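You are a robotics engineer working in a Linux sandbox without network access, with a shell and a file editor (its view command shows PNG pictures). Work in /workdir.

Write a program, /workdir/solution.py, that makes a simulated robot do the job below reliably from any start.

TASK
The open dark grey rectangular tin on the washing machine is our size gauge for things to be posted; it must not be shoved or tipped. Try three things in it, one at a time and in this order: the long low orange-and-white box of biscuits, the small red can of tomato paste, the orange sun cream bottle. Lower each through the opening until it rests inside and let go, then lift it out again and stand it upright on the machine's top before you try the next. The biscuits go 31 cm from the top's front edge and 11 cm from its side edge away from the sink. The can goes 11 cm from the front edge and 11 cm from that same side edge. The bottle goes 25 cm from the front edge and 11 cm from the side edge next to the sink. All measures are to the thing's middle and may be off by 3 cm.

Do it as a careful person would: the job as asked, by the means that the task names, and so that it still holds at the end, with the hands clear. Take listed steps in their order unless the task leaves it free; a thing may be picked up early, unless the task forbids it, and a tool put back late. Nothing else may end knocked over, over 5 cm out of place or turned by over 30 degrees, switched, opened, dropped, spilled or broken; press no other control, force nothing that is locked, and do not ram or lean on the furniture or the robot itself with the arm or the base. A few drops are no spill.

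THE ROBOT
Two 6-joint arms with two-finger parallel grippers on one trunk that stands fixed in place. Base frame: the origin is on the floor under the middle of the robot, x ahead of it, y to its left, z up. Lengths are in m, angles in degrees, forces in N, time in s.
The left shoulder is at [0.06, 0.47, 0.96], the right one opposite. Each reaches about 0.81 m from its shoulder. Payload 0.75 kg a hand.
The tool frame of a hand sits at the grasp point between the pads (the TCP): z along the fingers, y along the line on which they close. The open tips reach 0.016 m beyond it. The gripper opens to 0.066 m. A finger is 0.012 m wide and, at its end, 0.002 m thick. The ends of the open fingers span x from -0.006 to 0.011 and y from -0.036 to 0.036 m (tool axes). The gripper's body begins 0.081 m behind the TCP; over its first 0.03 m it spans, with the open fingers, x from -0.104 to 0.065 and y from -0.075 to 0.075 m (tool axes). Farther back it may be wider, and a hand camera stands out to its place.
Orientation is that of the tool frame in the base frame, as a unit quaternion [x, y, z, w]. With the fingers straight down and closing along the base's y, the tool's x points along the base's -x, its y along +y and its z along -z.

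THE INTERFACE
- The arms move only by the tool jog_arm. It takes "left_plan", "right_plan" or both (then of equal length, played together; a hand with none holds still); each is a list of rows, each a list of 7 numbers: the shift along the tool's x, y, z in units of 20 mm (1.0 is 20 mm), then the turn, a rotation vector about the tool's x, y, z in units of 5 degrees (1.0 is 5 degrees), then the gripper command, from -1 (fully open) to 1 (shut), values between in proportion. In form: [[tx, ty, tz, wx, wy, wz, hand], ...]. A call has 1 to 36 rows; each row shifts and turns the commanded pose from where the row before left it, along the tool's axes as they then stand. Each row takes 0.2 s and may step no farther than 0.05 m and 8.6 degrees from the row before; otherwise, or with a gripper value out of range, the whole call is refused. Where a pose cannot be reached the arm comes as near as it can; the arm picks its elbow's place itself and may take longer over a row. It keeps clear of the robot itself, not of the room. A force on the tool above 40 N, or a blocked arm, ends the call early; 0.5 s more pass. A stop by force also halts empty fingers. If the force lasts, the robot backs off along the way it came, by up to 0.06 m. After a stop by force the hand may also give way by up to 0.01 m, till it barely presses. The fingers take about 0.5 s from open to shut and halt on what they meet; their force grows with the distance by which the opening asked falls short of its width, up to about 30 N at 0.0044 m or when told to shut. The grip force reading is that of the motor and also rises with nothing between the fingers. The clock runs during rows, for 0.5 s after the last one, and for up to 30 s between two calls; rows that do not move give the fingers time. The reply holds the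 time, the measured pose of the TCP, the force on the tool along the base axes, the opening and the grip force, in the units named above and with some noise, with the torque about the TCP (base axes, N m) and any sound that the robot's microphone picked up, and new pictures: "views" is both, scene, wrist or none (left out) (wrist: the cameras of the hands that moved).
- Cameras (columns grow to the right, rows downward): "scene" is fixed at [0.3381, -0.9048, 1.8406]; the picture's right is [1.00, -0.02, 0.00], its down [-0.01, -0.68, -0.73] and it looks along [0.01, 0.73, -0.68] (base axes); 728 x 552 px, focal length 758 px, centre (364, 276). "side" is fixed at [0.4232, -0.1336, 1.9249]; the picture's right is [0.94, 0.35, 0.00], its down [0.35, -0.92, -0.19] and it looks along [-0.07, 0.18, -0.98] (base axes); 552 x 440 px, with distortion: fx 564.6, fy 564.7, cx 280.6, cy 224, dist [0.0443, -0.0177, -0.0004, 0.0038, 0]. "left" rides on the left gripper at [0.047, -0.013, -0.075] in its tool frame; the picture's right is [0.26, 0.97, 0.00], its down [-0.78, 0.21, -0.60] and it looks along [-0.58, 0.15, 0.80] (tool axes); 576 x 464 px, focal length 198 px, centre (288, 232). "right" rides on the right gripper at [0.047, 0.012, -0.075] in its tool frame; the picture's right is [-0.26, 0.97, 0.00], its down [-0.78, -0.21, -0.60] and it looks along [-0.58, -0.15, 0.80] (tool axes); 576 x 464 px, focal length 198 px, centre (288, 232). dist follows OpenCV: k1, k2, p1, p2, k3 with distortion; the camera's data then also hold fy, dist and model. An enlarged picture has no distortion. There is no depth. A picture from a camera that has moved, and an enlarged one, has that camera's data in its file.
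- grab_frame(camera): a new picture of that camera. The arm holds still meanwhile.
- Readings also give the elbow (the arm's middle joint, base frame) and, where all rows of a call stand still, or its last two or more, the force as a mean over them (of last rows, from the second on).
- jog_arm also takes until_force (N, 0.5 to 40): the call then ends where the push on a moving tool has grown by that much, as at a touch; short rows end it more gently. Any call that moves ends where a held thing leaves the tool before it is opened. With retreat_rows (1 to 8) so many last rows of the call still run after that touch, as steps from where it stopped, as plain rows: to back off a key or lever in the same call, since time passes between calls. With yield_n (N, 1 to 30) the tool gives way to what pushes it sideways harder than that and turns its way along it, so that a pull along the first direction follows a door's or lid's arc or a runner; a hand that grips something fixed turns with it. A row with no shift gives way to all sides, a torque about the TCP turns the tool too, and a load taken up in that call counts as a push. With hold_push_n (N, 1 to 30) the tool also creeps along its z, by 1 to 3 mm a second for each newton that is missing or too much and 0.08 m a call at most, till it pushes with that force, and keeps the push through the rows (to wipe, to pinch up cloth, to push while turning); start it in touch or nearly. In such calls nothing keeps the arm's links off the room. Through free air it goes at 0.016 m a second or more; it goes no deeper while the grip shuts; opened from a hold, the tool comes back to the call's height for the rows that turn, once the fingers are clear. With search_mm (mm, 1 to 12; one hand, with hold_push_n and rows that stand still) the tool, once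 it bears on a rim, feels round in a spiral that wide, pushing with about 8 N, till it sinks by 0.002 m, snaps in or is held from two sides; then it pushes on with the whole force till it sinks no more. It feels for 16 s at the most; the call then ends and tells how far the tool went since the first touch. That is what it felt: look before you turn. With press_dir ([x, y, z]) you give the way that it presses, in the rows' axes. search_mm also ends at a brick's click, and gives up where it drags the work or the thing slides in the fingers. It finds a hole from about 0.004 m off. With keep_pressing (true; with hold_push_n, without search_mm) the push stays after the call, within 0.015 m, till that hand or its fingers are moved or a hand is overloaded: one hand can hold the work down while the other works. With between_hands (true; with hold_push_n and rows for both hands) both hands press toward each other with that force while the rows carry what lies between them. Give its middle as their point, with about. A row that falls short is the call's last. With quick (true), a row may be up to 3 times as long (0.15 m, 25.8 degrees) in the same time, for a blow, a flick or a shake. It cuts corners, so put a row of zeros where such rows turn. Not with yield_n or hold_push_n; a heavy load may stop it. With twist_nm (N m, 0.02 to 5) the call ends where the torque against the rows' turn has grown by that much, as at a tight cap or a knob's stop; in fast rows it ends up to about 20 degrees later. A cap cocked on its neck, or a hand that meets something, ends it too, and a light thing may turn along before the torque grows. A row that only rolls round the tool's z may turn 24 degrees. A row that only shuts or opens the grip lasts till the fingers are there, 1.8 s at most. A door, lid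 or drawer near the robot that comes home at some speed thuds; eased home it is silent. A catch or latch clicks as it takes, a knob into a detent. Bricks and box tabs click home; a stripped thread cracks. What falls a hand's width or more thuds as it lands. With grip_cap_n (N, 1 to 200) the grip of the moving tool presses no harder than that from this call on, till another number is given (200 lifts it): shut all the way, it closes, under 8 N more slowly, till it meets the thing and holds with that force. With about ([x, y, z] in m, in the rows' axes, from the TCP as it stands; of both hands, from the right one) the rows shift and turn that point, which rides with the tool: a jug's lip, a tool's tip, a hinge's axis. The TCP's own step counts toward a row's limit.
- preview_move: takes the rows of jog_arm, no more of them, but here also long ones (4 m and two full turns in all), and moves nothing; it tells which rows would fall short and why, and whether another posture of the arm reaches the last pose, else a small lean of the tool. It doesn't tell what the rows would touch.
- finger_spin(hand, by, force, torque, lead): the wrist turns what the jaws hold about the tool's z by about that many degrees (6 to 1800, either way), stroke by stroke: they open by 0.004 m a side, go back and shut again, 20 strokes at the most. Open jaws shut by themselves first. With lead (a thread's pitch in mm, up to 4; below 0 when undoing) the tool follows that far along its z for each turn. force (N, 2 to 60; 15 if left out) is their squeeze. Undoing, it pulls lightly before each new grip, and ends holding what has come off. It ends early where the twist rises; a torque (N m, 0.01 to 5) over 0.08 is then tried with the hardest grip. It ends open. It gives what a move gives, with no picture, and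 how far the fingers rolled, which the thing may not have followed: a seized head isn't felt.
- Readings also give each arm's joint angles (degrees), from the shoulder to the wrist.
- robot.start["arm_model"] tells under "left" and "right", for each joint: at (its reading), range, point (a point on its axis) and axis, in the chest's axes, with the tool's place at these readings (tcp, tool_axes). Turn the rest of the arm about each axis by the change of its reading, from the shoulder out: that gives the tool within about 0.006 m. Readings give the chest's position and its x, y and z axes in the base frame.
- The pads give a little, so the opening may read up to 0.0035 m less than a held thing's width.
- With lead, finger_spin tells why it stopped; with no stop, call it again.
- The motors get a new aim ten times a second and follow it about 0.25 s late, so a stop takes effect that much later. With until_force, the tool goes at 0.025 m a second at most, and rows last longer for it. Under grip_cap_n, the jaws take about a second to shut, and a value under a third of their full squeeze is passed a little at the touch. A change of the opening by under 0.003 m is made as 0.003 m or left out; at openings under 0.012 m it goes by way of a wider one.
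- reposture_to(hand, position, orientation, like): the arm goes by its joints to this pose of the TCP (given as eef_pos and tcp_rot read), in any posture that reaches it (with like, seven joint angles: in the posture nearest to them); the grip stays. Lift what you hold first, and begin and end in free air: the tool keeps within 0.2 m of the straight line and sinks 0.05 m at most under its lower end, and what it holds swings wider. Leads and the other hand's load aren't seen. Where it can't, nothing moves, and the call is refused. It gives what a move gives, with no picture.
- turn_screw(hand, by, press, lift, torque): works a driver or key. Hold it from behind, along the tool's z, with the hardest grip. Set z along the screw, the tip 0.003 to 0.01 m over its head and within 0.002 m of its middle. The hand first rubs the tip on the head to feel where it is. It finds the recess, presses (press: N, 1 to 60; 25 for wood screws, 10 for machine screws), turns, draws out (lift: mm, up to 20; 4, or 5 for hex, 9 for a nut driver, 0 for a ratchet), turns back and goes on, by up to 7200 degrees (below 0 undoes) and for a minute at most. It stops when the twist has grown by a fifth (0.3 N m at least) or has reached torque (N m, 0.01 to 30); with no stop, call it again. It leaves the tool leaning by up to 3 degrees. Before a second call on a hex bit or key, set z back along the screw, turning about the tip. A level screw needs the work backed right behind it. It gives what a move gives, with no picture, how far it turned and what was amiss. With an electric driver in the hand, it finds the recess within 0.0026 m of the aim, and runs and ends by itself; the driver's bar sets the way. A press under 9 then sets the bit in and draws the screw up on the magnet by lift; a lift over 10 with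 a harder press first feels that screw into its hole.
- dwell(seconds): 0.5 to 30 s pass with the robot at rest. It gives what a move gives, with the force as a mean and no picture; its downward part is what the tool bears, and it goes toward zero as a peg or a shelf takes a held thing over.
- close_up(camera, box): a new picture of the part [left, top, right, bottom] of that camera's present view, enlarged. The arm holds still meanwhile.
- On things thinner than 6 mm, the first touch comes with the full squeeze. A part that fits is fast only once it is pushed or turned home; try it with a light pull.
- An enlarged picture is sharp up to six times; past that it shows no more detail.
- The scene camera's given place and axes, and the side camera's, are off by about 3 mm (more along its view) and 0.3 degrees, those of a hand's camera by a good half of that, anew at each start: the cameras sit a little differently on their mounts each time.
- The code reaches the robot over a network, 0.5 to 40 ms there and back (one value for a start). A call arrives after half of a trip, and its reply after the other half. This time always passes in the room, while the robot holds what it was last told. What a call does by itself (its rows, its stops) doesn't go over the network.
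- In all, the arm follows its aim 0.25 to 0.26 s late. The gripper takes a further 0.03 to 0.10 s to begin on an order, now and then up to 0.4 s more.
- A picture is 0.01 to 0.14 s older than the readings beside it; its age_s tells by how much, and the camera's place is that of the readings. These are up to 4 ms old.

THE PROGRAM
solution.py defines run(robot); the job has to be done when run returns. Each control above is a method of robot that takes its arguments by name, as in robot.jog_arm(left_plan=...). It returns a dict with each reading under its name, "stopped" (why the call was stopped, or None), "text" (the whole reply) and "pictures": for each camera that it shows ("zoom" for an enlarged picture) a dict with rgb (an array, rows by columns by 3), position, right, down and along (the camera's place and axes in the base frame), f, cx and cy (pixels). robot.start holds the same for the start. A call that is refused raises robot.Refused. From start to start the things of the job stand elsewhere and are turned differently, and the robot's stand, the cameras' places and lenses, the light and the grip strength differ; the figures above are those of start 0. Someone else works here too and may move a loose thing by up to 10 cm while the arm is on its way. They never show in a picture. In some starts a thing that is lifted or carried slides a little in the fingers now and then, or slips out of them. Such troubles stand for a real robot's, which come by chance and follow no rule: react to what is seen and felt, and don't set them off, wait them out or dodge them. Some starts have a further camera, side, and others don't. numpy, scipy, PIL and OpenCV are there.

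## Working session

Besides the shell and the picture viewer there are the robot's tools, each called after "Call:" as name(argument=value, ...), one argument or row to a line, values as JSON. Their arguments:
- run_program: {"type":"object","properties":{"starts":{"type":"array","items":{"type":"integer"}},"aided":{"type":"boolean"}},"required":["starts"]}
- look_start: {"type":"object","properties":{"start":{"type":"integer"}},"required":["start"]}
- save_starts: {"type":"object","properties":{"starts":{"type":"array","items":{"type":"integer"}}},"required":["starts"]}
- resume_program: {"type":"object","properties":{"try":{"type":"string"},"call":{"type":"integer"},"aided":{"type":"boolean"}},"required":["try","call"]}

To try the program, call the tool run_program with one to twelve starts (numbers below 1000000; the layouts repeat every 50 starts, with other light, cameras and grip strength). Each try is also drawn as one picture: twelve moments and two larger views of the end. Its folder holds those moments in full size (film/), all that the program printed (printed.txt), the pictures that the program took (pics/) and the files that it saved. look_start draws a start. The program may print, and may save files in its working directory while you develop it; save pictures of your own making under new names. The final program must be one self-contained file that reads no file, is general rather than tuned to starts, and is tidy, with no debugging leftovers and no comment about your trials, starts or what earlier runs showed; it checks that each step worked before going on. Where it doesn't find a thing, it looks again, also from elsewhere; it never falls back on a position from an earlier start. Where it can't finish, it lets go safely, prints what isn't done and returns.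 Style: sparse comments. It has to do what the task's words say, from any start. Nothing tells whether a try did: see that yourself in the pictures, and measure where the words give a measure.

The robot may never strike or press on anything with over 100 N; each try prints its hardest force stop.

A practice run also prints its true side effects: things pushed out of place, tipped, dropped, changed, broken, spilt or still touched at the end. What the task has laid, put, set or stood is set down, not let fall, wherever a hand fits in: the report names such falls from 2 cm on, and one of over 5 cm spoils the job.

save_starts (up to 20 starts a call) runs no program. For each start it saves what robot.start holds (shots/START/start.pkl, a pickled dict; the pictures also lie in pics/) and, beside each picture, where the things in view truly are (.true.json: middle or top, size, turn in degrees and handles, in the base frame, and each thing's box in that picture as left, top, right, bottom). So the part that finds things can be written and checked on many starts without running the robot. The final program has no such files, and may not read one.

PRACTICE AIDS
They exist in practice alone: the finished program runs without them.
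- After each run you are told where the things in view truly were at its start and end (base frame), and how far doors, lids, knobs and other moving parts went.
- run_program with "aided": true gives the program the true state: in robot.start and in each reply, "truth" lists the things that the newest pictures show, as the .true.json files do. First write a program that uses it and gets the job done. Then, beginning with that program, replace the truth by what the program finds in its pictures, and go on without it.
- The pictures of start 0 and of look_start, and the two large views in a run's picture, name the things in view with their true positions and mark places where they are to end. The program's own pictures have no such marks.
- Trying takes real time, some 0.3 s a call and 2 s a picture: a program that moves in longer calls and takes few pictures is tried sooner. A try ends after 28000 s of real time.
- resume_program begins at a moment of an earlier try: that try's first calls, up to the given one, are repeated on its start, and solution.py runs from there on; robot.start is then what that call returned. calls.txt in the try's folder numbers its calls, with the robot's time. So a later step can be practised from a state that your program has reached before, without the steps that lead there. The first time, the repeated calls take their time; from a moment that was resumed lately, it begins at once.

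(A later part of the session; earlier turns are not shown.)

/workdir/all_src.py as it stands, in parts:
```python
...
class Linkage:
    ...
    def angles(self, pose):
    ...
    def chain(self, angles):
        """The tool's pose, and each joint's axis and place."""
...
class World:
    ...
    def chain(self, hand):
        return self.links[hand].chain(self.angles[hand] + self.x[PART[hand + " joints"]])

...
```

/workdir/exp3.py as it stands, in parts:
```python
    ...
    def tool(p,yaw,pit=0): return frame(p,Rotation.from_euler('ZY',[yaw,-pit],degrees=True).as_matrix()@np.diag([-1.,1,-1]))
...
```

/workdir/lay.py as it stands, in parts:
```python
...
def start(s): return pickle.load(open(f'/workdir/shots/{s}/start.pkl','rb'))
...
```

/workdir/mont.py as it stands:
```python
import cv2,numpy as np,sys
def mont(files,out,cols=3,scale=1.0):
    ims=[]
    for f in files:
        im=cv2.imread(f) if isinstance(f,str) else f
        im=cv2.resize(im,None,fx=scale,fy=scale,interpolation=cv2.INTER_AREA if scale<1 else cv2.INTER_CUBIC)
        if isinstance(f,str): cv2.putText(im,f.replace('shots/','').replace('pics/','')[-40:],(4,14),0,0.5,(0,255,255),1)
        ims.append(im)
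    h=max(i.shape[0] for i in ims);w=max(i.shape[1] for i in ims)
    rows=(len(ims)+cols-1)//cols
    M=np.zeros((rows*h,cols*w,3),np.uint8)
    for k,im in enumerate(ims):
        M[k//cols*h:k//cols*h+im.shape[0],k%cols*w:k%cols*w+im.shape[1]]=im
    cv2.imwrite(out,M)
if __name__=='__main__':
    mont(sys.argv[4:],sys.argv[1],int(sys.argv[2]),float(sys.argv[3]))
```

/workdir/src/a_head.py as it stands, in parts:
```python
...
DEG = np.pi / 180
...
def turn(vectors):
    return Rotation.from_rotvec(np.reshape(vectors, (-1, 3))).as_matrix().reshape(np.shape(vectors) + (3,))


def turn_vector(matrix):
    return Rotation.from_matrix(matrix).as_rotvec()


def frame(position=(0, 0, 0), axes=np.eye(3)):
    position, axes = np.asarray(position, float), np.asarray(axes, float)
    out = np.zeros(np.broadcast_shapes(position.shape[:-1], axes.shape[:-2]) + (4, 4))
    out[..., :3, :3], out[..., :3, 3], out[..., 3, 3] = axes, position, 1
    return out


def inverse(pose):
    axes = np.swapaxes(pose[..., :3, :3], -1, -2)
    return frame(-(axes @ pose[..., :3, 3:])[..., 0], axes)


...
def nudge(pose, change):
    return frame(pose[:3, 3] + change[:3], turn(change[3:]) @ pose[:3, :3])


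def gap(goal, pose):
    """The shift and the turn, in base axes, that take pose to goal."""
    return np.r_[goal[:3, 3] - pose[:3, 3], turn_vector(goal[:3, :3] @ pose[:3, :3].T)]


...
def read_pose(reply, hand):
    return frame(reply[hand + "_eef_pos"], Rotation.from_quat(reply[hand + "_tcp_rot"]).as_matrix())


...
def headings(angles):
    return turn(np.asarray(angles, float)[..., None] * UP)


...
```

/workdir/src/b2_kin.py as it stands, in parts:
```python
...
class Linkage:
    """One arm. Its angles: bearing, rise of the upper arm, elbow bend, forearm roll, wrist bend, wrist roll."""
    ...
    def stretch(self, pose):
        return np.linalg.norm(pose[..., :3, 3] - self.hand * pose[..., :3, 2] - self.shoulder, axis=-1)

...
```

```bash
cd /workdir; grep -n 'left the tool\|PLAN' runs/008_start15/log.txt | cut -c1-150; awk 'NR>=100 && NR<=134' runs/008_start15/log.txt | grep -v 'stops so far' | cut -c1-200;  awk 'NR>=196 && NR<=262' runs/008_start15/log.txt | grep -v 'stops so far' | cut -c1-200; ls runs/008_start15
```

```text
12:PLAN c16 t33 biscuits tin left cost 20.8 roll -4 pitch 23 depth 13
50:   !! call 54 stopped in row 4 (left hand): the held thing left the tool; the commanded pose is now the measured one ['stopped in row 4 (left hand)
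56:PLAN c59 t80 biscuits tin left cost 20.2 roll -6 pitch 16 depth 15
157:PLAN c153 t154 biscuits goal left cost 21.1 roll -3 pitch 19 depth 9
223:   !! call 194 stopped in row 1 (left hand): the held thing left the tool; the commanded pose is now the measured one ['stops so far: 7, the harde
235:PLAN c200 t196 biscuits goal left cost 23.9 roll -0 pitch 24 depth 18
    c104 t125.2 l n1 tcp [ 505.5   57.2 1009.9] lag [-3.  -0.7 -0.6  0.9  0.  -0.3] str 0.594 w 49.6 gf 15 F [-15.6, 15.3, -7.4]
    c105 t125.9 l n1 tcp [ 506.7   56.1 1006.6] lag [-1.9 -1.  -1.9  0.8  0.  -0.2] str 0.595 w 49.6 gf 15 F [-24.3, 25.3, -13.4]
  crept to 112.3 (114.0) in 6, off [ 0.9 -0.  -0.  -0.  -0.   0.1]
LOOK 13 c109 t126.9 cpu 0.2 left [-0.1  0.3  0.1 -0.   0.1  0.1] 8/0.95  | top 18/0.98 | tin 13/0.86 e(-2 -0 -0 0.2d) | bis* 14/0.95 e(-1 -1 2 -0.0d tilt 7/6) | can 2/0.89 e(-2 2 0) | bot 5/0.60 e(-2 
     true tin [0.526, 0.05, 0.87] 26.0
  creep from 112.6 to 60.0
    c110 t128.0 l n1 tcp [508.3  55.  984.2] lag [-0.8 -0.6 -0.7  0.7 -0.  -0.1] str 0.594 w 49.6 gf 15 F [-14.4, 14.6, -5.4]
    c111 t128.7 l n1 tcp [508.9  54.3 969.2] lag [-0.  -0.1 -2.4  0.7  0.2 -0.3] str 0.593 w 49.6 gf 15 F [-24.0, 25.3, -11.3]
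    c112 t129.5 l n1 tcp [509.3  53.2 966.4] lag [ 0.7 -0.3  1.2  0.3 -0.3  0.1] str 0.593 w 49.6 gf 14 F [1.5, -1.3, 3.3]
    c113 t130.3 l n1 tcp [508.2  53.3 958.8] lag [ 0.2 -0.  -1.1  0.3 -0.2  0.1] str 0.593 w 49.6 gf 15 F [-19.1, 21.0, -7.1]
    c114 t131.0 l n1 tcp [507.  53. 956.] lag [-1.4 -0.  -1.9  0.4  0.1  0. ] str 0.594 w 49.6 gf 14 F [-19.9, 21.9, -7.3]
    c115 t131.7 l n1 tcp [507.7  52.6 952.6] lag [-2.3 -0.1 -3.3  0.6  0.1  0.1] str 0.595 w 49.6 gf 15 F [-24.9, 26.4, -10.4]
  crept to 57.7 (60.0) in 6, off [-1.3 -0.   0.   0.1  0.1  0.1]
LOOK 14 c119 t132.8 cpu 0.2 left [ 0.2 -0.5 -1.6  0.1 -0.2  0. ] 12/0.95  | top 18/0.99 | tin 15/0.90 e(-2 -1 -0 0.2d) | bis* 14/0.89 e(-1 -1 -0 0.7d tilt 4/2) | can 2/0.83 e(-2 2 0) | bot 5/0.60 e(-2
     true tin [0.526, 0.05, 0.87] 26.0
  creep from 56.5 to 22.0
    c120 t133.8 l n1 tcp [509.6  50.7 936.4] lag [-1.8 -1.2 -2.4  0.7  0.2 -0. ] str 0.595 w 49.6 gf 14 F [-25.5, 25.1, -8.7]
    c121 t134.5 l n1 tcp [510.4  49.6 927. ] lag [-1.2 -2.6 -2.9  0.4 -0.1 -0.5] str 0.594 w 49.6 gf 15 F [7.4, -8.0, 3.4]
    c122 t135.3 l n1 tcp [509.8  50.5 925. ] lag [-1.5 -2.9 -0.3  0.2 -0.1 -0.5] str 0.594 w 49.6 gf 14 F [-5.1, 5.9, -1.0]
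    c123 t136.0 l n1 tcp [509.7  51.7 920.8] lag [-1.9 -2.  -0.8  0.5 -0.  -0.3] str 0.594 w 49.6 gf 15 F [-13.6, 14.6, -3.6]
    c124 t136.7 l n1 tcp [509.7  52.2 916.9] lag [-2.4 -0.9 -2.7  0.8  0.1 -0.3] str 0.594 w 49.6 gf 14 F [-21.7, 22.6, -7.2]
  crept to 22.0 (22.0) in 5, off [-0.6  1.4  0.   0.3  0.1  0. ]
LOOK 15 c128 t137.8 cpu 0.2 left [-0.2 -0.  -0.4  0.  -0.   0. ] 12/0.94  | top 17/0.98 | tin 15/0.97 e(-2 -0 -0 0.3d) | bis* 12/0.88 e(-2 -0 -1 0.8d tilt 1/0) | can 3/0.83 e(-2 2 0) | bot 6/0.63 e(-2
     true tin [0.526, 0.05, 0.87] 26.0
  creep from 21.4 to -3.0
    c129 t138.8 l n1 tcp [510.9  49.5 905. ] lag [-2.8 -1.4 -3.4  0.9  0.  -0.3] str 0.595 w 49.3 gf 15 F [-25.4, 26.1, -7.4]
    c130 t139.5 l n1 tcp [512.7  48.4 899.1] lag [-1.7 -2.5 -3.5  0.7 -0.1 -0.2] str 0.594 w 49.3 gf 15 F [7.9, -9.0, 2.5]
    c131 t140.3 l n1 tcp [512.4  49.6 894.5] lag [-1.3 -2.2 -5.   0.8 -0.2 -0.4] str 0.592 w 49.3 gf 14 F [24.6, -24.0, 8.5]
    c132 t141.0 l n1 tcp [512.4  49.6 894.5] lag [-0.7 -2.2 -3.1  0.8 -0.4 -0.6] str 0.591 w 49.3 gf 14 F [18.1, -20.1, 8.5]
    c133 t141.7 l n1 tcp [512.5  49.6 894.6] lag [-0.1 -2.2  1.   0.7 -0.5 -0.7] str 0.590 w 49.3 gf 14 F [21.8, -23.6, 11.6]
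    c134 t142.6 l n1 tcp [512.   50.7 896.4] lag [-1.8 -1.2 -3.1  0.8  0.1 -0.2] str 0.592 w 49.3 gf 14 F [-9.7, 8.7, -2.3]
  crept to 1.1 (-3.0) in 6, off [0.2 1.1 0.  0.2 0.1 0.1]
LOOK 16 c138 t143.6 cpu 0.2 left [-0.2  0.   0.1  0.  -0.  -0. ] 9/0.91  | top 17/0.99 | tin 14/0.97 e(-1 -1 -0 0.1d) | bis* 11/0.83 e(-3 -0 -0 0.5d tilt 1/0) | can 3/0.85 e(-2 2 0) | bot 8/0.67 e(-2 
     true tin [0.525, 0.051, 0.87] 26.0
    c139 t145.2 l n3 tcp [512.4  50.5 896.2] lag [-1.2 -1.4 -3.4  0.6  0.1 -0.2] str 0.592 w 59.4 gf 0 F [-2.0, 1.1, 0.5]
    c179 t173.4 l n1 tcp [504.8  47.5 901.7] lag [-0.4  1.4  6.9 -0.2 -0.5 -0. ] str 0.597 w 58.0 gf 0 F [-23.5, 26.3, -3.6]
    c180 t174.1 l n1 tcp [505.3  47.  900.2] lag [-0.   1.4  7.5 -0.2 -0.2  0. ] str 0.597 w 58.0 gf 0 F [-22.9, 26.7, -4.5]
  crept to 0.1 (0.0) in 2, off [0.3 0.2 0.  0.1 0.3 0.1]
    c181 t176.5 l n7 tcp [505.8  46.4 899.7] lag [ 0.5  0.8  6.9 -0.2 -0.3  0. ] str 0.597 w 48.7 gf 15 F [0.0, -0.9, 5.3]
  creep from 0.0 to 25.0
    c182 t177.6 l n1 tcp [506.3  44.8 913.1] lag [ -1.2   1.6 -13.5   1.4   1.4   0.2] str 0.598 w 48.7 gf 15 F [-5.0, 5.6, -6.8]
    c183 t178.6 l n1 tcp [503.9  47.6 902.2] lag [0. 0. 0. 0. 0. 0.] str 0.597 w 48.7 gf 15 F [9.5, -11.0, 1.0]
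    c184 t179.5 l n1 tcp [502.5  48.7 903.2] lag [ -1.6   0.6 -23.7   1.3   1.5   0.1] str 0.597 w 48.7 gf 15 F [28.6, -30.0, -1.7]
    c185 t180.3 l n1 tcp [503.3  48.2 922. ] lag [ -1.9   0.4 -29.2   1.5   1.8   0.3] str 0.598 w 48.7 gf 14 F [8.4, -9.5, -8.9]
    c186 t181.1 l n1 tcp [503.4  48.2 929.4] lag [ -2.5   0.4 -27.3   1.7   2.   -0.1] str 0.598 w 48.7 gf 15 F [0.0, -0.1, -11.7]
  crept to 29.8 (25.0) in 5, off [-0.7  0.1  0.1  0.5  0.6 -0.3]
LOOK 21 c190 t182.6 cpu 0.4 left [ 0.1 -0.3 -0.2  0.1 -0.   0. ] 12/0.89  | top 17/0.98 | tin 16/0.96 e(-2 -0 -0 0.1d) | bis* 15/0.85 e(-2 -0 -2 0.4d tilt 1/1) | can 3/0.88 e(-2 2 0) | bot 5/0.60 e(-2
     true tin [0.523, 0.054, 0.87] 25.0
  creep from 33.4 to 114.0
    c191 t184.3 l n1 tcp [502.2  49.3 931.6] lag [0. 0. 0. 0. 0. 0.] str 0.597 w 48.7 gf 15 F [5.4, -5.5, 1.7]
    c192 t185.0 l n1 tcp [501.8  50.1 933.7] lag [ -0.5   0.2 -22.5   1.5   1.7   0.3] str 0.597 w 48.7 gf 15 F [4.1, -4.5, -7.8]
    c193 t186.1 l n1 tcp [501.7  50.4 948.8] lag [0. 0. 0. 0. 0. 0.] str 0.597 w 48.7 gf 15 F [-12.7, 12.8, -4.1]
    c194 t186.9 l n1 tcp [501.8  50.6 948.7] lag [0. 0. 0. 0. 0. 0.] str 0.597 w 30.4 gf 0 F [14.2, -15.5, 5.5]
    c195 t188.3 l n3 tcp [501.7  50.6 948.5] lag [-0.1  0.  -0.2  0.   0.   0. ] str 0.597 w 58.3 gf 0 F [10.0, -9.4, 3.0]
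  creep from 0.0 to 1.9
    c196 t189.2 l n1 tcp [501.6  49.9 956.8] lag [ -1.5   0.7 -20.5   1.5   1.5   0. ] str 0.597 w 58.3 gf 0 F [1.6, 0.4, -7.2]
  crept to 8.3 (1.9) in 1, off [ 0.  -0.8  0.  -0.1  0.1  0.2]
    c197 t195.4 l n28 tcp [ 125.5  226.3 1148.3] lag [ 0.8 -2.  -2.  -0.1 -0.8  0.5] str 0.462 w 58.3 gf 0 F [5.1, -12.7, 8.7]
LOOK 22 c200 t196.4 cpu 3.0 side   | top 20/1.00 | tin 25/0.94 e(-2 -0 -0 0.5d) | bis 19/0.97 e(-2 0 1 -0.3d) | can 10/0.93 e(-3 2 0) | bot 12/0.71 e(-2 1 -0) | coc 17/0.80 e(-2 -0 0 0.1d)
     true tin [0.524, 0.054, 0.87] 24.0
PLAN c200 t196 biscuits goal left cost 23.9 roll -0 pitch 24 depth 18
    c201 t203.2 l n3 tcp [ 123.7  228.1 1148.2] lag [-1.  -0.2 -2.1  0.  -0.8  0. ] str 0.462 w 66.1 gf 0 F [2.6, -4.9, -0.6]
    c202 t209.1 l n27 tcp [ 500.7   49.5 1004.6] lag [-5.2  1.   9.7 -0.3 -0.2 -0.3] str 0.595 w 66.1 gf 0 F [-21.2, 24.2, -8.4]
LOOK 23 c206 t210.1 cpu 0.1 left [-0.1  0.5  0.  -0.  -0.  -0.2] 21/0.95  | top 19/0.99 | tin 25/0.93 e(-2 -0 -0 0.5d) | bis 17/0.94 e(-2 -0 1 -0.1d) | can 2/0.91 e(-2 2 0) | bot 5/0.60 e(-2 1 -0) | c
     true tin [0.524, 0.054, 0.87] 24.0
  creep from 113.6 to 35.6
    c207 t211.2 l n1 tcp [ 506.5   47.6 1000.7] lag [-3.  -0.1  9.7 -0.5 -0.4 -0.2] str 0.598 w 66.1 gf 0 F [-23.4, 25.7, -9.6]
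    c208 t212.1 l n1 tcp [508.7  47.4 976.1] lag [-0.5 -0.6 10.  -0.3 -0.3 -0.3] str 0.597 w 66.1 gf 0 F [4.9, -5.1, 4.6]
    c209 t212.8 l n1 tcp [508.3  47.5 957. ] lag [ 1.1 -0.7 13.2 -0.7 -0.7 -0.1] str 0.595 w 66.1 gf 0 F [-3.9, 4.4, 4.0]
    c210 t213.7 l n1 tcp [507.9  47.3 939.7] lag [ 2.2 -0.8  9.4 -0.7 -0.7 -0.3] str 0.595 w 66.1 gf 0 F [7.1, -7.6, 6.9]
    c211 t214.5 l n1 tcp [506.1  49.5 932.2] lag [ 1.5  1.3  7.7 -0.7 -0.5  0.3] str 0.595 w 66.1 gf 0 F [-19.7, 22.4, -4.1]
    c212 t215.2 l n1 tcp [505.9  48.1 929.8] lag [ 1.   1.6  7.6 -0.8 -0.4  0.2] str 0.596 w 66.1 gf 0 F [-22.5, 26.0, -5.3]
    c213 t216.0 l n1 tcp [506.6  47.1 928.3] lag [ 1.2  1.2  8.1 -0.9 -0.5  0.1] str 0.597 w 66.1 gf 0 F [-22.9, 25.7, -5.4]
    c214 t216.8 l n1 tcp [505.6  47.  926.6] lag [ 0.3  0.8  8.5 -0.6 -0.4  0.1] str 0.597 w 66.1 gf 0 F [-23.0, 25.5, -5.1]
  crept to 35.2 (35.6) in 8, off [-0.9 -0.4 -0.   0.3  0.   0. ]
LOOK 24 c218 t217.8 cpu 0.2 left [-0.   0.   0.2 -0.  -0.1  0.1] 15/0.96  | top 18/0.96 | tin 19/0.91 e(-2 -1 -0 0.5d) | bis 12/0.90 e(-2 -0 1 0.1d) | can 3/0.90 e(-3 2 0) | bot 5/0.61 e(-2 1 -0) | co
     true tin [0.524, 0.054, 0.87] 24.0
  creep from 35.2 to 17.6
calls.txt
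film
film.png
log.txt
looks.pkl
pics
printed.txt
solution.py
```

```bash
cd /workdir; cat > exp4_tail.py <<'E'
import pickle
def run(robot):
    L=[]
    for hand,bear in (('left',-40),('right',50)):
        link=Linkage(robot.start['arm_model'][hand],robot.start['chest position'])
        S={'aim':read_pose(robot.start,hand)}
        H=headings(bear*DEG); R=H@turn([0,-35*DEG,0])@np.diag([-1.,1,-1])
        def at(st,el=29):
            wr=link.shoulder+H@(st*np.array([np.cos(el*DEG),0,np.sin(el*DEG)]))
            return frame(wr+R[:,2]*link.hand,R)
        def go(aims,tag,step=.025):
            rows=[];seq=[]
            for aim in aims:
                ch=gap(aim,S['aim']);n=1+int(max(np.linalg.norm(ch[:3])/step,np.linalg.norm(ch[3:])/(7*DEG)))
                for _ in range(n):
                    b,S['aim']=S['aim'],nudge(S['aim'],ch/n);s=inverse(b)@S['aim'];seq.append(S['aim'])
                    rows.append(np.r_[s[:3,3]/.02,turn_vector(s[:3,:3])/(5*DEG),-1].tolist())
            for i in range(0,len(rows),36):
                r=robot.jog_arm(**{hand+'_plan':rows[i:i+36]})
                if r['stopped']: break
            P=read_pose(r,hand)
            L.append(dict(hand=hand,tag=tag,aim=S['aim'],P=P,F=r[hand+'_wrist_force'],T=r[hand+'_torque'],stopped=r['stopped'],q=r[hand+'_joint angles'],t=r['time_s']))
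            if r['stopped']: S['aim']=P
            return not r['stopped']
        go([at(.46)],'go')
        for st in np.arange(.50,.60,.008):
            if not go([at(st)],'out1'): break
        go([at(link.stretch(S['aim']),27)],'down')
        for st in np.arange(link.stretch(S['aim'])-.008,.5,-.008):
            go([at(st)],'in1')
        for step in (.025,.008):
            go([at(.46)],'go')
            go([at(.595)],'out%g'%step,step)
            for _ in range(4):
                if go([at(.50)],'in%g'%step,step): break
        go([at(.46)],'go')
        b=75*DEG*(-1 if hand=='left' else 1)
        go([frame(link.shoulder+headings(b)@(.25,0,.19),headings(b)@np.diag([-1.,1,-1]))],'park')
    pickle.dump((dict(arm_model=robot.start['arm_model'],chest=robot.start['chest position']),L),open('exp4.pkl','wb'))
E
cat src/a_head.py src/b2_kin.py exp4_tail.py > solution.py; python3 -m py_compile solution.py
```

```text
(no output)
```

Call:
run_program(
  starts=[7,15,0],
)

```text
start 7: the program ran to its end; ended at 74 s after 69 calls; force stops 0; side effects: none; picture: runs/009_start7/film.png
truly, at the start (base frame, m): box of biscuits middle [0.421, 0.337, 0.857], turned -90.0 degrees; dark box top [0.532, 0.115, 0.824], turned 19.0 degrees; washer top top [0.504, 0.125, 0.82], turned -180.0 degrees; tin middle [0.609, -0.113, 0.855], turned 74.0 degrees; sun cream bottle middle [0.301, -0.143, 0.895], turned -49.0 degrees; biscuit tin middle [0.532, 0.115, 0.87], turned 19.0 degrees; washing machine programme dial middle [0.248, 0.11, 0.724], turned to 0.0 degrees (shut 0.0, open 315.0); washing machine soap drawer middle [0.323, 0.302, 0.714], slid to 0.0 (shut 0.0, open 0.15); washing machine no-spin key middle [0.258, -0.043, 0.695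], slid to -0.0 (shut 0.0, open 0.003); washing machine start key middle [0.258, -0.079, 0.695], slid to -0.0 (shut 0.0, open 0.003); washing machine cold wash key middle [0.258, -0.007, 0.695], slid to -0.0 (shut 0.0, open 0.003); washing machine power key middle [0.258, -0.115, 0.695], slid to -0.0 (shut 0.0, open 0.003); drinking water tap lever middle [0.535, -0.37, 0.926], turned to 0.0 degrees (shut 0.0, open 80.0)
truly, at the end (base frame, m): box of biscuits middle [0.421, 0.337, 0.857], turned -90.0 degrees; dark box top [0.532, 0.115, 0.824], turned 19.0 degrees; washer top top [0.504, 0.125, 0.82], turned -180.0 degrees; tin middle [0.609, -0.113, 0.855], turned 74.0 degrees; sun cream bottle middle [0.301, -0.143, 0.895], turned -49.0 degrees
truly, parts that move: washing machine programme dial turns from 0 (shut) to 315 (open) degrees: 0 at the start, 0 to 0 on the way, 0 at the end; washing machine soap drawer slides from 0 (shut) to 150 (open) mm: 0 at the start, 0 to 0 on the way, 0 at the end; washing machine no-spin key slides from 0 (shut) to 3 (open) mm: -0 at the start, -0 to -0 on the way, -0 at the end; washing machine start key slides from 0 (shut) to 3 (open) mm: -0 at the start, -0 to -0 on the way, -0 at the end; washing machine cold wash key slides from 0 (shut) to 3 (open) mm: -0 at the start, -0 to -0 on the way, -0 at the end; washing machine power key slides from 0 (shut) to 3 (open) mm: -0 at the start, -0 to -0 on the way, -0 at the end; drinking water tap lever turns from 0 (shut) to 80 (open) degrees: 0 at the start, 0 to 0 on the way, 0 at the end

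start 15: the program ran to its end; ended at 76 s after 70 calls; force stops 1, the hardest at 40 N; side effects: none; picture: runs/009_start15/film.png
truly, at the start (base frame, m): box of biscuits middle [0.474, 0.309, 0.857], turned -90.0 degrees; dark box top [0.526, 0.05, 0.824], turned 26.0 degrees; washer top top [0.504, 0.074, 0.82], turned 180.0 degrees; tin middle [0.506, -0.174, 0.855], turned -14.0 degrees; sun cream bottle middle [0.39, -0.174, 0.895], turned -92.0 degrees; biscuit tin middle [0.526, 0.05, 0.87], turned 26.0 degrees; washing machine soap drawer middle [0.323, 0.252, 0.714], slid to 0.0 (shut 0.0, open 0.15); washing machine programme dial middle [0.248, 0.059, 0.724], turned to 0.0 degrees (shut 0.0, open 315.0); washing machine cold wash key middle [0.258, -0.058, 0.695], slid to -0.0 (shut 0.0, open 0.003)
truly, at the end (base frame, m): box of biscuits middle [0.474, 0.309, 0.857], turned -90.0 degrees; dark box top [0.526, 0.05, 0.824], turned 26.0 degrees; washer top top [0.504, 0.074, 0.82], turned 180.0 degrees; tin middle [0.506, -0.174, 0.855], turned -14.0 degrees; sun cream bottle middle [0.39, -0.174, 0.895], turned -92.0 degrees
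truly, parts that move: washing machine soap drawer slides from 0 (shut) to 150 (open) mm: 0 at the start, 0 to 0 on the way, 0 at the end; washing machine programme dial turns from 0 (shut) to 315 (open) degrees: 0 at the start, 0 to 0 on the way, 0 at the end; washing machine cold wash key slides from 0 (shut) to 3 (open) mm: -0 at the start, -0 to -0 on the way, -0 at the end; drinking water tap lever turns from 0 (shut) to 80 (open) degrees: 0 at the start, 0 to 0 on the way, 0 at the end

start 0: the program ran to its end; ended at 76 s after 70 calls; force stops 0; side effects: none; picture: runs/009_start0/film.png
truly, at the start (base frame, m): box of biscuits middle [0.48, 0.264, 0.857], turned -90.0 degrees; dark box top [0.355, 0.076, 0.824], turned 178.0 degrees; washer top top [0.504, 0.074, 0.82], turned 180.0 degrees; tin middle [0.505, -0.171, 0.855], turned 127.0 degrees; sun cream bottle middle [0.406, -0.148, 0.895], turned -48.0 degrees; biscuit tin middle [0.355, 0.076, 0.87], turned 178.0 degrees; washing machine soap drawer middle [0.323, 0.252, 0.714], slid to 0.0 (shut 0.0, open 0.15); washing machine no-spin key middle [0.258, -0.094, 0.695], slid to -0.0 (shut 0.0, open 0.003); washing machine start key middle [0.258, -0.13, 0.695], slid to -0.0 (shut 0.0, open 0.003); washing machine cold wash key middle [0.258, -0.058, 0.695], slid to -0.0 (shut 0.0, open 0.003); washing machine programme dial middle [0.248, 0.059, 0.724], turned to 0.0 degrees (shut 0.0, open 315.0); washing machine power key middle [0.258, -0.166, 0.695], slid to -0.0 (shut 0.0, open 0.003); box of cocoa middle [0.68, 0.07, 0.877], turned 180.0 degrees; drinking water tap lever middle [0.535, -0.42, 0.926], turned to 0.0 degrees (shut 0.0, open 80.0)
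truly, at the end (base frame, m): box of biscuits middle [0.48, 0.264, 0.857], turned -90.0 degrees; dark box top [0.355, 0.076, 0.824], turned 178.0 degrees; washer top top [0.504, 0.074, 0.82], turned 180.0 degrees; tin middle [0.505, -0.171, 0.855], turned 127.0 degrees; sun cream bottle middle [0.406, -0.148, 0.895], turned -48.0 degrees; biscuit tin middle [0.355, 0.076, 0.87], turned 178.0 degrees
truly, parts that move: washing machine soap drawer slides from 0 (shut) to 150 (open) mm: 0 at the start, 0 to 0 on the way, 0 at the end; washing machine no-spin key slides from 0 (shut) to 3 (open) mm: -0 at the start, -0 to -0 on the way, -0 at the end; washing machine start key slides from 0 (shut) to 3 (open) mm: -0 at the start, -0 to -0 on the way, -0 at the end; washing machine cold wash key slides from 0 (shut) to 3 (open) mm: -0 at the start, -0 to -0 on the way, -0 at the end; washing machine programme dial turns from 0 (shut) to 315 (open) degrees: 0 at the start, 0 to 0 on the way, 0 at the end; washing machine power key slides from 0 (shut) to 3 (open) mm: -0 at the start, -0 to -0 on the way, -0 at the end; drinking water tap lever turns from 0 (shut) to 80 (open) degrees: 0 at the start, 0 to 0 on the way, 0 at the end
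```

```bash
cd /workdir; cat > e4.py <<'E'
from dev import *
import sys
np.set_printoptions(precision=1,suppress=True,linewidth=220)
for d in sys.argv[1:]:
    st,L=pickle.load(open(f'runs/{d}/exp4.pkl','rb'));print(d)
    for l in L:
        k=Linkage(st['arm_model'][l['hand']],st['chest']);a=k.angles(l['P']);tool,j=k.chain(a)
        J=np.c_[np.cross(j[:,0],tool[:3,3]-j[:,1]),j[:,0]]
        tau=J@np.r_[l['F'],l['T']]
        if l['hand']=='left' or l['tag'] not in('out1','in1'):
          print(l['hand'][0],'%-8s st %.3f/%.3f |F| %4.1f'%(l['tag'],k.stretch(l['aim']),k.stretch(l['P']),np.linalg.norm(l['F'])),'lag',(a-k.angles(l['aim']))/DEG,'tau',np.round(tau,2).tolist(),(l['stopped'] or '')[:20])
E
python3 e4.py 009_start15; python3 e4.py 009_start7 | head -40
```

```text
009_start15
l go       st 0.460/0.459 |F|  7.5 lag [-0.2  1.   0.2  0.4  0.2 -0.6] tau [-0.59, 3.44, -3.04, -0.05, -0.82, 0.05] 
l out1     st 0.500/0.495 |F| 19.0 lag [-0.2  1.2  1.8  0.2 -0.8 -0.6] tau [-0.93, -1.54, 5.69, -0.14, 3.31, 0.08] 
l out1     st 0.508/0.504 |F| 19.6 lag [-0.3  1.1  1.5  0.4 -0.5 -0.7] tau [-0.38, -1.58, 5.77, -0.02, 3.45, 0.07] 
l out1     st 0.516/0.513 |F| 21.0 lag [-0.2  0.9  1.   0.3 -0.3 -0.6] tau [-0.9, -1.82, 6.09, -0.13, 3.7, 0.08] 
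l out1     st 0.524/0.522 |F| 21.6 lag [-0.2  0.8  0.9  0.3 -0.2 -0.6] tau [-0.82, -2.53, 6.52, -0.18, 3.91, 0.02] 
l out1     st 0.532/0.530 |F| 21.7 lag [-0.2  0.7  0.8  0.3 -0.3 -0.5] tau [-0.69, -2.32, 6.26, -0.13, 3.89, 0.02] 
l out1     st 0.540/0.538 |F| 23.3 lag [-0.2  0.8  1.   0.3 -0.4 -0.5] tau [-0.1, -1.93, 6.26, 0.07, 4.16, 0.03] 
l out1     st 0.548/0.546 |F| 25.0 lag [-0.2  0.7  0.8  0.2 -0.2 -0.5] tau [0.07, -2.55, 6.8, 0.12, 4.56, 0.05] 
l out1     st 0.556/0.554 |F| 25.8 lag [-0.1  0.8  1.   0.2 -0.4 -0.5] tau [-0.35, -2.41, 6.69, -0.04, 4.69, 0.0] 
l out1     st 0.564/0.562 |F| 27.6 lag [-0.1  0.8  0.9  0.2 -0.3 -0.5] tau [-0.68, -3.24, 7.24, -0.09, 5.04, 0.06] 
l out1     st 0.572/0.571 |F| 29.0 lag [-0.1  0.5  0.5  0.2 -0.1 -0.4] tau [-0.59, -2.69, 6.9, -0.08, 5.29, 0.01] 
l out1     st 0.580/0.579 |F| 31.1 lag [ 0.   0.6  0.8 -0.  -0.4 -0.2] tau [-0.07, -4.06, 7.7, 0.06, 5.78, -0.02] 
l out1     st 0.588/0.588 |F| 33.0 lag [ 0.   0.3  0.2 -0.  -0.  -0.2] tau [0.58, -3.71, 7.33, 0.21, 6.11, -0.02] 
l out1     st 0.596/0.596 |F| 34.1 lag [ 0.   0.3  0.3 -0.  -0.1 -0.3] tau [0.15, -4.7, 7.45, 0.09, 6.44, -0.0] 
l down     st 0.596/0.596 |F| 31.3 lag [ 0.   0.2 -0.3 -0.   0.7 -0.3] tau [0.12, -4.44, 7.11, 0.07, 6.43, -0.05] 
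l in1      st 0.588/0.589 |F| 37.5 lag [-0.  -2.4 -0.7  0.1  0.3 -0.4] tau [-0.31, 2.62, -7.37, -0.04, -6.84, -0.03] 
l in1      st 0.580/0.582 |F| 35.9 lag [-0.  -2.5 -1.1  0.1  0.5 -0.3] tau [-0.41, 2.43, -7.47, -0.08, -6.5, 0.0] 
l in1      st 0.572/0.572 |F| 33.8 lag [ 0.  -2.  -0.3 -0.   0.  -0.2] tau [0.16, 2.53, -7.64, 0.05, -6.13, 0.01] 
l in1      st 0.564/0.565 |F| 31.6 lag [ 0.  -2.2 -0.6  0.   0.3 -0.2] tau [-0.11, 1.57, -6.99, -0.04, -5.65, 0.02] 
l in1      st 0.556/0.557 |F| 30.2 lag [ 0.  -2.2 -0.5  0.   0.2 -0.2] tau [0.08, 1.47, -6.93, 0.02, -5.33, 0.03] 
l in1      st 0.548/0.549 |F| 28.3 lag [ 0.  -2.1 -0.4 -0.   0.2 -0.2] tau [0.26, 1.43, -6.77, 0.08, -5.0, 0.03] 
l in1      st 0.540/0.541 |F| 27.6 lag [ 0.  -2.  -0.5  0.1  0.5 -0.3] tau [-0.0, 0.77, -6.42, 0.01, -4.78, -0.01] 
l in1      st 0.532/0.534 |F| 26.4 lag [ 0.  -2.1 -0.6  0.   0.4 -0.2] tau [0.85, 0.74, -6.3, 0.22, -4.53, -0.03] 
l in1      st 0.524/0.525 |F| 25.5 lag [ 0.1 -2.  -0.5 -0.3  0.5  0.1] tau [-0.03, 1.24, -6.59, -0.07, -4.45, -0.0] 
l in1      st 0.516/0.517 |F| 25.1 lag [ 0.1 -1.8 -0.3 -0.2  0.2  0. ] tau [0.35, 0.29, -6.07, 0.08, -4.23, 0.01] 
l in1      st 0.508/0.509 |F| 24.7 lag [ 0.1 -1.9 -0.5 -0.2  0.4  0.1] tau [-0.04, 0.43, -6.2, 0.03, -4.18, 0.02] 
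l in1      st 0.500/0.501 |F| 24.1 lag [ 0.1 -1.8 -0.5 -0.2  0.4  0.1] tau [-0.18, 0.3, -6.12, -0.09, -4.1, 0.0] 
l go       st 0.460/0.462 |F| 19.5 lag [ 0.  -1.7 -0.4 -0.1  0.3 -0.2] tau [0.51, -0.55, -4.77, 0.01, -3.05, -0.06] 
l out0.025 st 0.595/0.594 |F| 34.3 lag [-0.   0.5  0.7  0.1 -0.1 -0.3] tau [0.16, -3.86, 7.14, 0.14, 6.39, 0.03] 
l in0.025  st 0.500/0.501 |F| 22.5 lag [ 0.1 -1.8 -0.5 -0.3  0.5  0.1] tau [0.45, 0.04, -5.55, 0.15, -3.77, 0.06] 
l go       st 0.460/0.463 |F| 19.9 lag [ 0.2 -1.8 -0.7 -0.4  0.6  0.2] tau [0.59, -0.37, -5.01, 0.05, -3.16, -0.05] 
l out0.008 st 0.595/0.595 |F| 34.1 lag [-0.   0.3  0.2  0.1  0.2 -0.3] tau [0.08, -4.16, 7.22, 0.13, 6.36, 0.03] 
l in0.008  st 0.500/0.501 |F| 22.6 lag [ 0.1 -1.8 -0.5 -0.3  0.4  0.1] tau [0.21, 0.08, -5.59, 0.03, -3.78, -0.02] 
l go       st 0.460/0.463 |F| 20.1 lag [ 0.  -1.8 -0.9 -0.1  0.6 -0.1] tau [0.36, -0.47, -5.0, 0.02, -3.21, -0.03] 
l park     st 0.463/0.459 |F|  8.7 lag [-0.6 -0.4  1.2  0.8 -0.6 -0.7] tau [0.2, -2.1, 1.93, 0.26, -0.65, -0.03] 
r go       st 0.460/0.461 |F| 20.6 lag [ 0.1 -1.2 -0.2 -0.3  0.5  0.4] tau [0.6, 0.14, -5.57, 0.04, -3.35, -0.07] 
r down     st 0.596/0.596 |F| 16.3 lag [-0.1  0.6 -0.2  0.1  0.9  0. ] tau [0.0, -0.88, 3.02, 0.08, 3.44, 0.03] 
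r go       st 0.460/0.462 |F| 20.5 lag [ 0.  -2.2 -0.7  0.  -0.   0. ] tau [0.74, 0.38, -5.68, 0.1, -3.32, -0.05] 
r out0.025 st 0.595/0.595 |F| 34.8 lag [-0.1 -0.2 -0.4  0.2  0.1 -0.1] tau [-0.28, -4.39, 7.41, -0.03, 6.51, 0.0] 
r in0.025  st 0.500/0.505 |F| 24.4 lag [ 0.  -2.6 -1.6  0.1  0.7  0.1] tau [0.17, 0.37, -6.17, 0.05, -4.1, 0.02] 
r go       st 0.460/0.464 |F| 20.2 lag [ 0.  -2.4 -1.2  0.   0.3  0. ] tau [0.37, 0.18, -5.46, 0.0, -3.26, -0.06] 
r out0.008 st 0.595/0.596 |F| 36.1 lag [-0.1 -0.6 -1.   0.2  0.5 -0.1] tau [0.3, -5.04, 7.86, 0.17, 6.74, -0.0] 
r in0.008  st 0.500/0.502 |F| 22.6 lag [ 0.1 -2.3 -0.7 -0.1  0.1  0.1] tau [0.02, -0.02, -5.47, -0.04, -3.67, -0.01] 
r go       st 0.460/0.463 |F| 21.0 lag [ 0.1 -2.3 -0.8 -0.   0.   0.1] tau [-0.08, 0.67, -6.03, -0.03, -3.5, -0.02] 
r park     st 0.463/0.458 |F| 10.6 lag [ 0.3 -0.6  1.6 -0.6 -1.6  0.1] tau [-0.36, -2.31, 2.62, -0.26, -0.44, 0.0] 
009_start7
l go       st 0.460/0.461 |F|  7.4 lag [-0.2  0.8 -0.4 -0.   0.8 -0.2] tau [-0.79, 2.96, -3.06, -0.08, -0.93, 0.1] 
l out1     st 0.500/0.497 |F| 19.4 lag [-0.1  0.9  1.  -0.2 -0.1  0. ] tau [-0.33, -1.8, 5.94, -0.07, 3.43, -0.01] 
l out1     st 0.508/0.507 |F| 20.3 lag [-0.1  0.5  0.5 -0.2  0.3  0.1] tau [-0.44, -2.06, 6.2, -0.07, 3.64, 0.0] 
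l out1     st 0.516/0.514 |F| 21.8 lag [-0.   0.6  0.6 -0.3  0.2  0.2] tau [-0.94, -1.64, 6.16, -0.17, 3.84, 0.03] 
l out1     st 0.524/0.523 |F| 21.4 lag [-0.   0.4  0.3 -0.2  0.3 -0. ] tau [-0.4, -2.1, 6.22, -0.02, 3.85, 0.06] 
l out1     st 0.532/0.531 |F| 22.5 lag [-0.   0.4  0.2 -0.2  0.4 -0. ] tau [-0.2, -2.23, 6.4, 0.02, 4.05, 0.03] 
l out1     st 0.540/0.540 |F| 24.8 lag [-0.   0.2 -0.1 -0.2  0.5  0. ] tau [-0.17, -2.66, 6.96, 0.02, 4.51, 0.01] 
l out1     st 0.548/0.548 |F| 25.8 lag [ 0.   0.1 -0.1 -0.3  0.4  0. ] tau [-0.58, -2.64, 6.96, -0.07, 4.67, 0.03] 
l out1     st 0.556/0.556 |F| 27.1 lag [ 0.   0.2 -0.1 -0.2  0.5  0. ] tau [-0.04, -3.06, 7.26, 0.07, 4.97, 0.03] 
l out1     st 0.564/0.564 |F| 27.5 lag [ 0.   0.3  0.2 -0.2  0.3  0. ] tau [-0.09, -3.37, 7.26, 0.06, 5.06, 0.01] 
l out1     st 0.572/0.572 |F| 29.0 lag [-0.   0.1 -0.2 -0.1  0.6 -0.1] tau [-0.64, -3.51, 7.3, -0.17, 5.36, 0.02] 
l out1     st 0.580/0.581 |F| 31.9 lag [ 0.1 -0.1 -0.6 -0.3  0.7  0.2] tau [-0.76, -4.07, 7.74, -0.16, 5.92, 0.04] 
l out1     st 0.588/0.589 |F| 33.4 lag [ 0.1 -0.1 -0.5 -0.3  0.6  0.1] tau [-0.27, -3.89, 7.45, -0.06, 6.22, 0.04] 
l out1     st 0.596/0.597 |F| 34.7 lag [ 0.1 -0.6 -1.4 -0.3  1.1  0.1] tau [-0.39, -4.11, 7.07, -0.06, 6.49, -0.01] 
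l down     st 0.596/0.598 |F|  8.7 lag [ 0.  -0.1 -1.7 -0.2  1.3  0. ] tau [-0.13, 3.84, -2.94, -0.02, -1.3, 0.01] 
l in1      st 0.588/0.591 |F| 39.0 lag [ 0.1 -3.2 -2.3 -0.3  1.4  0.2] tau [-0.43, 3.32, -7.86, -0.12, -7.2, -0.01] 
l in1      st 0.580/0.584 |F| 37.7 lag [ 0.  -3.3 -2.7 -0.1  1.7 -0. ] tau [0.44, 3.03, -8.0, 0.13, -6.94, -0.01] 
l in1      st 0.572/0.576 |F| 34.0 lag [ 0.  -3.2 -2.5 -0.1  1.7 -0. ] tau [-0.64, 1.59, -6.94, -0.17, -6.07, 0.01] 
l in1      st 0.564/0.567 |F| 32.6 lag [ 0.1 -2.8 -1.7 -0.3  1.2  0.1] tau [-0.55, 1.81, -7.24, -0.15, -5.85, 0.0] 
l in1      st 0.556/0.559 |F| 30.9 lag [ 0.1 -2.8 -1.6 -0.2  1.1  0.1] tau [-0.04, 1.61, -7.08, 0.01, -5.48, 0.02] 
l in1      st 0.548/0.550 |F| 29.2 lag [ 0.1 -2.4 -1.  -0.4  0.7  0.2] tau [0.21, 1.52, -6.96, 0.06, -5.15, -0.02] 
l in1      st 0.540/0.542 |F| 27.7 lag [ 0.1 -2.4 -1.1 -0.4  0.7  0.2] tau [-1.03, 1.43, -6.79, -0.25, -4.86, 0.02] 
l in1      st 0.532/0.535 |F| 27.5 lag [ 0.1 -2.5 -1.2 -0.4  0.8  0.2] tau [-0.09, 0.9, -6.65, -0.0, -4.8, 0.04] 
l in1      st 0.524/0.527 |F| 25.9 lag [ 0.  -2.4 -1.1 -0.2  0.9  0.1] tau [-0.37, 0.87, -6.42, -0.06, -4.43, 0.03] 
l in1      st 0.516/0.519 |F| 24.8 lag [ 0.  -2.4 -1.1 -0.2  0.8  0.1] tau [0.26, 1.23, -6.54, 0.13, -4.31, 0.01] 
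l in1      st 0.508/0.511 |F| 24.2 lag [ 0.1 -2.3 -1.1 -0.4  0.9  0.2] tau [-0.79, 0.46, -6.06, -0.15, -4.08, 0.03] 
l in1      st 0.500/0.503 |F| 23.0 lag [ 0.1 -2.2 -1.  -0.4  0.9  0.2] tau [-0.45, 0.29, -5.8, -0.03, -3.88, 0.07] 
l go       st 0.460/0.464 |F| 20.4 lag [ 0.  -2.  -1.  -0.2  0.9  0. ] tau [-0.66, -0.22, -5.26, -0.12, -3.31, 0.03] 
l out0.025 st 0.595/0.596 |F| 32.2 lag [ 0.1 -0.2 -0.5 -0.2  1.   0.1] tau [-0.3, -3.96, 6.86, -0.07, 6.16, 0.02] 
l in0.025  st 0.500/0.505 |F| 22.7 lag [ 0.1 -2.6 -1.6 -0.2  1.1  0.2] tau [0.18, 0.16, -5.62, 0.06, -3.82, 0.0] 
l go       st 0.460/0.464 |F| 20.3 lag [ 0.1 -2.1 -1.1 -0.3  0.8  0.2] tau [-0.91, -0.14, -5.28, -0.18, -3.29, 0.04] 
l out0.008 st 0.595/0.596 |F| 34.1 lag [ 0.1 -0.4 -1.1 -0.4  1.1  0.2] tau [0.07, -4.5, 7.32, -0.05, 6.44, -0.01] 
l in0.008  st 0.500/0.503 |F| 23.7 lag [ 0.1 -2.2 -1.  -0.3  0.8  0.1] tau [-0.06, 0.39, -6.02, -0.09, -3.98, -0.04] 
l go       st 0.460/0.462 |F| 19.7 lag [ 0.1 -1.7 -0.7 -0.4  0.7  0.2] tau [0.99, 0.03, -5.24, 0.12, -3.22, -0.09] 
l park     st 0.463/0.460 |F|  9.1 lag [-0.  -0.6  0.9  0.6 -0.5 -0.1] tau [0.29, -2.31, 1.91, 0.32, -0.79, 0.02] 
r go       st 0.460/0.463 |F| 20.1 lag [ 0.2 -1.4 -0.8 -0.1  1.   0.5] tau [0.63, 0.61, -5.73, 0.1, -3.29, -0.04] 
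r down     st 0.596/0.597 |F| 15.6 lag [-0.   0.3 -0.8  0.   1.1  0.4] tau [0.6, -0.67, 2.78, 0.07, 3.31, -0.0] 
r go       st 0.460/0.463 |F| 19.2 lag [-0.1 -1.4 -0.8  0.   0.6  0.2] tau [-0.11, 0.59, -5.49, -0.07, -3.14, -0.02] 
r out0.025 st 0.595/0.595 |F| 32.7 lag [-0.1  0.5  0.2  0.   0.1  0.3] tau [0.33, -4.54, 7.21, 0.03, 6.1, -0.05] 
```

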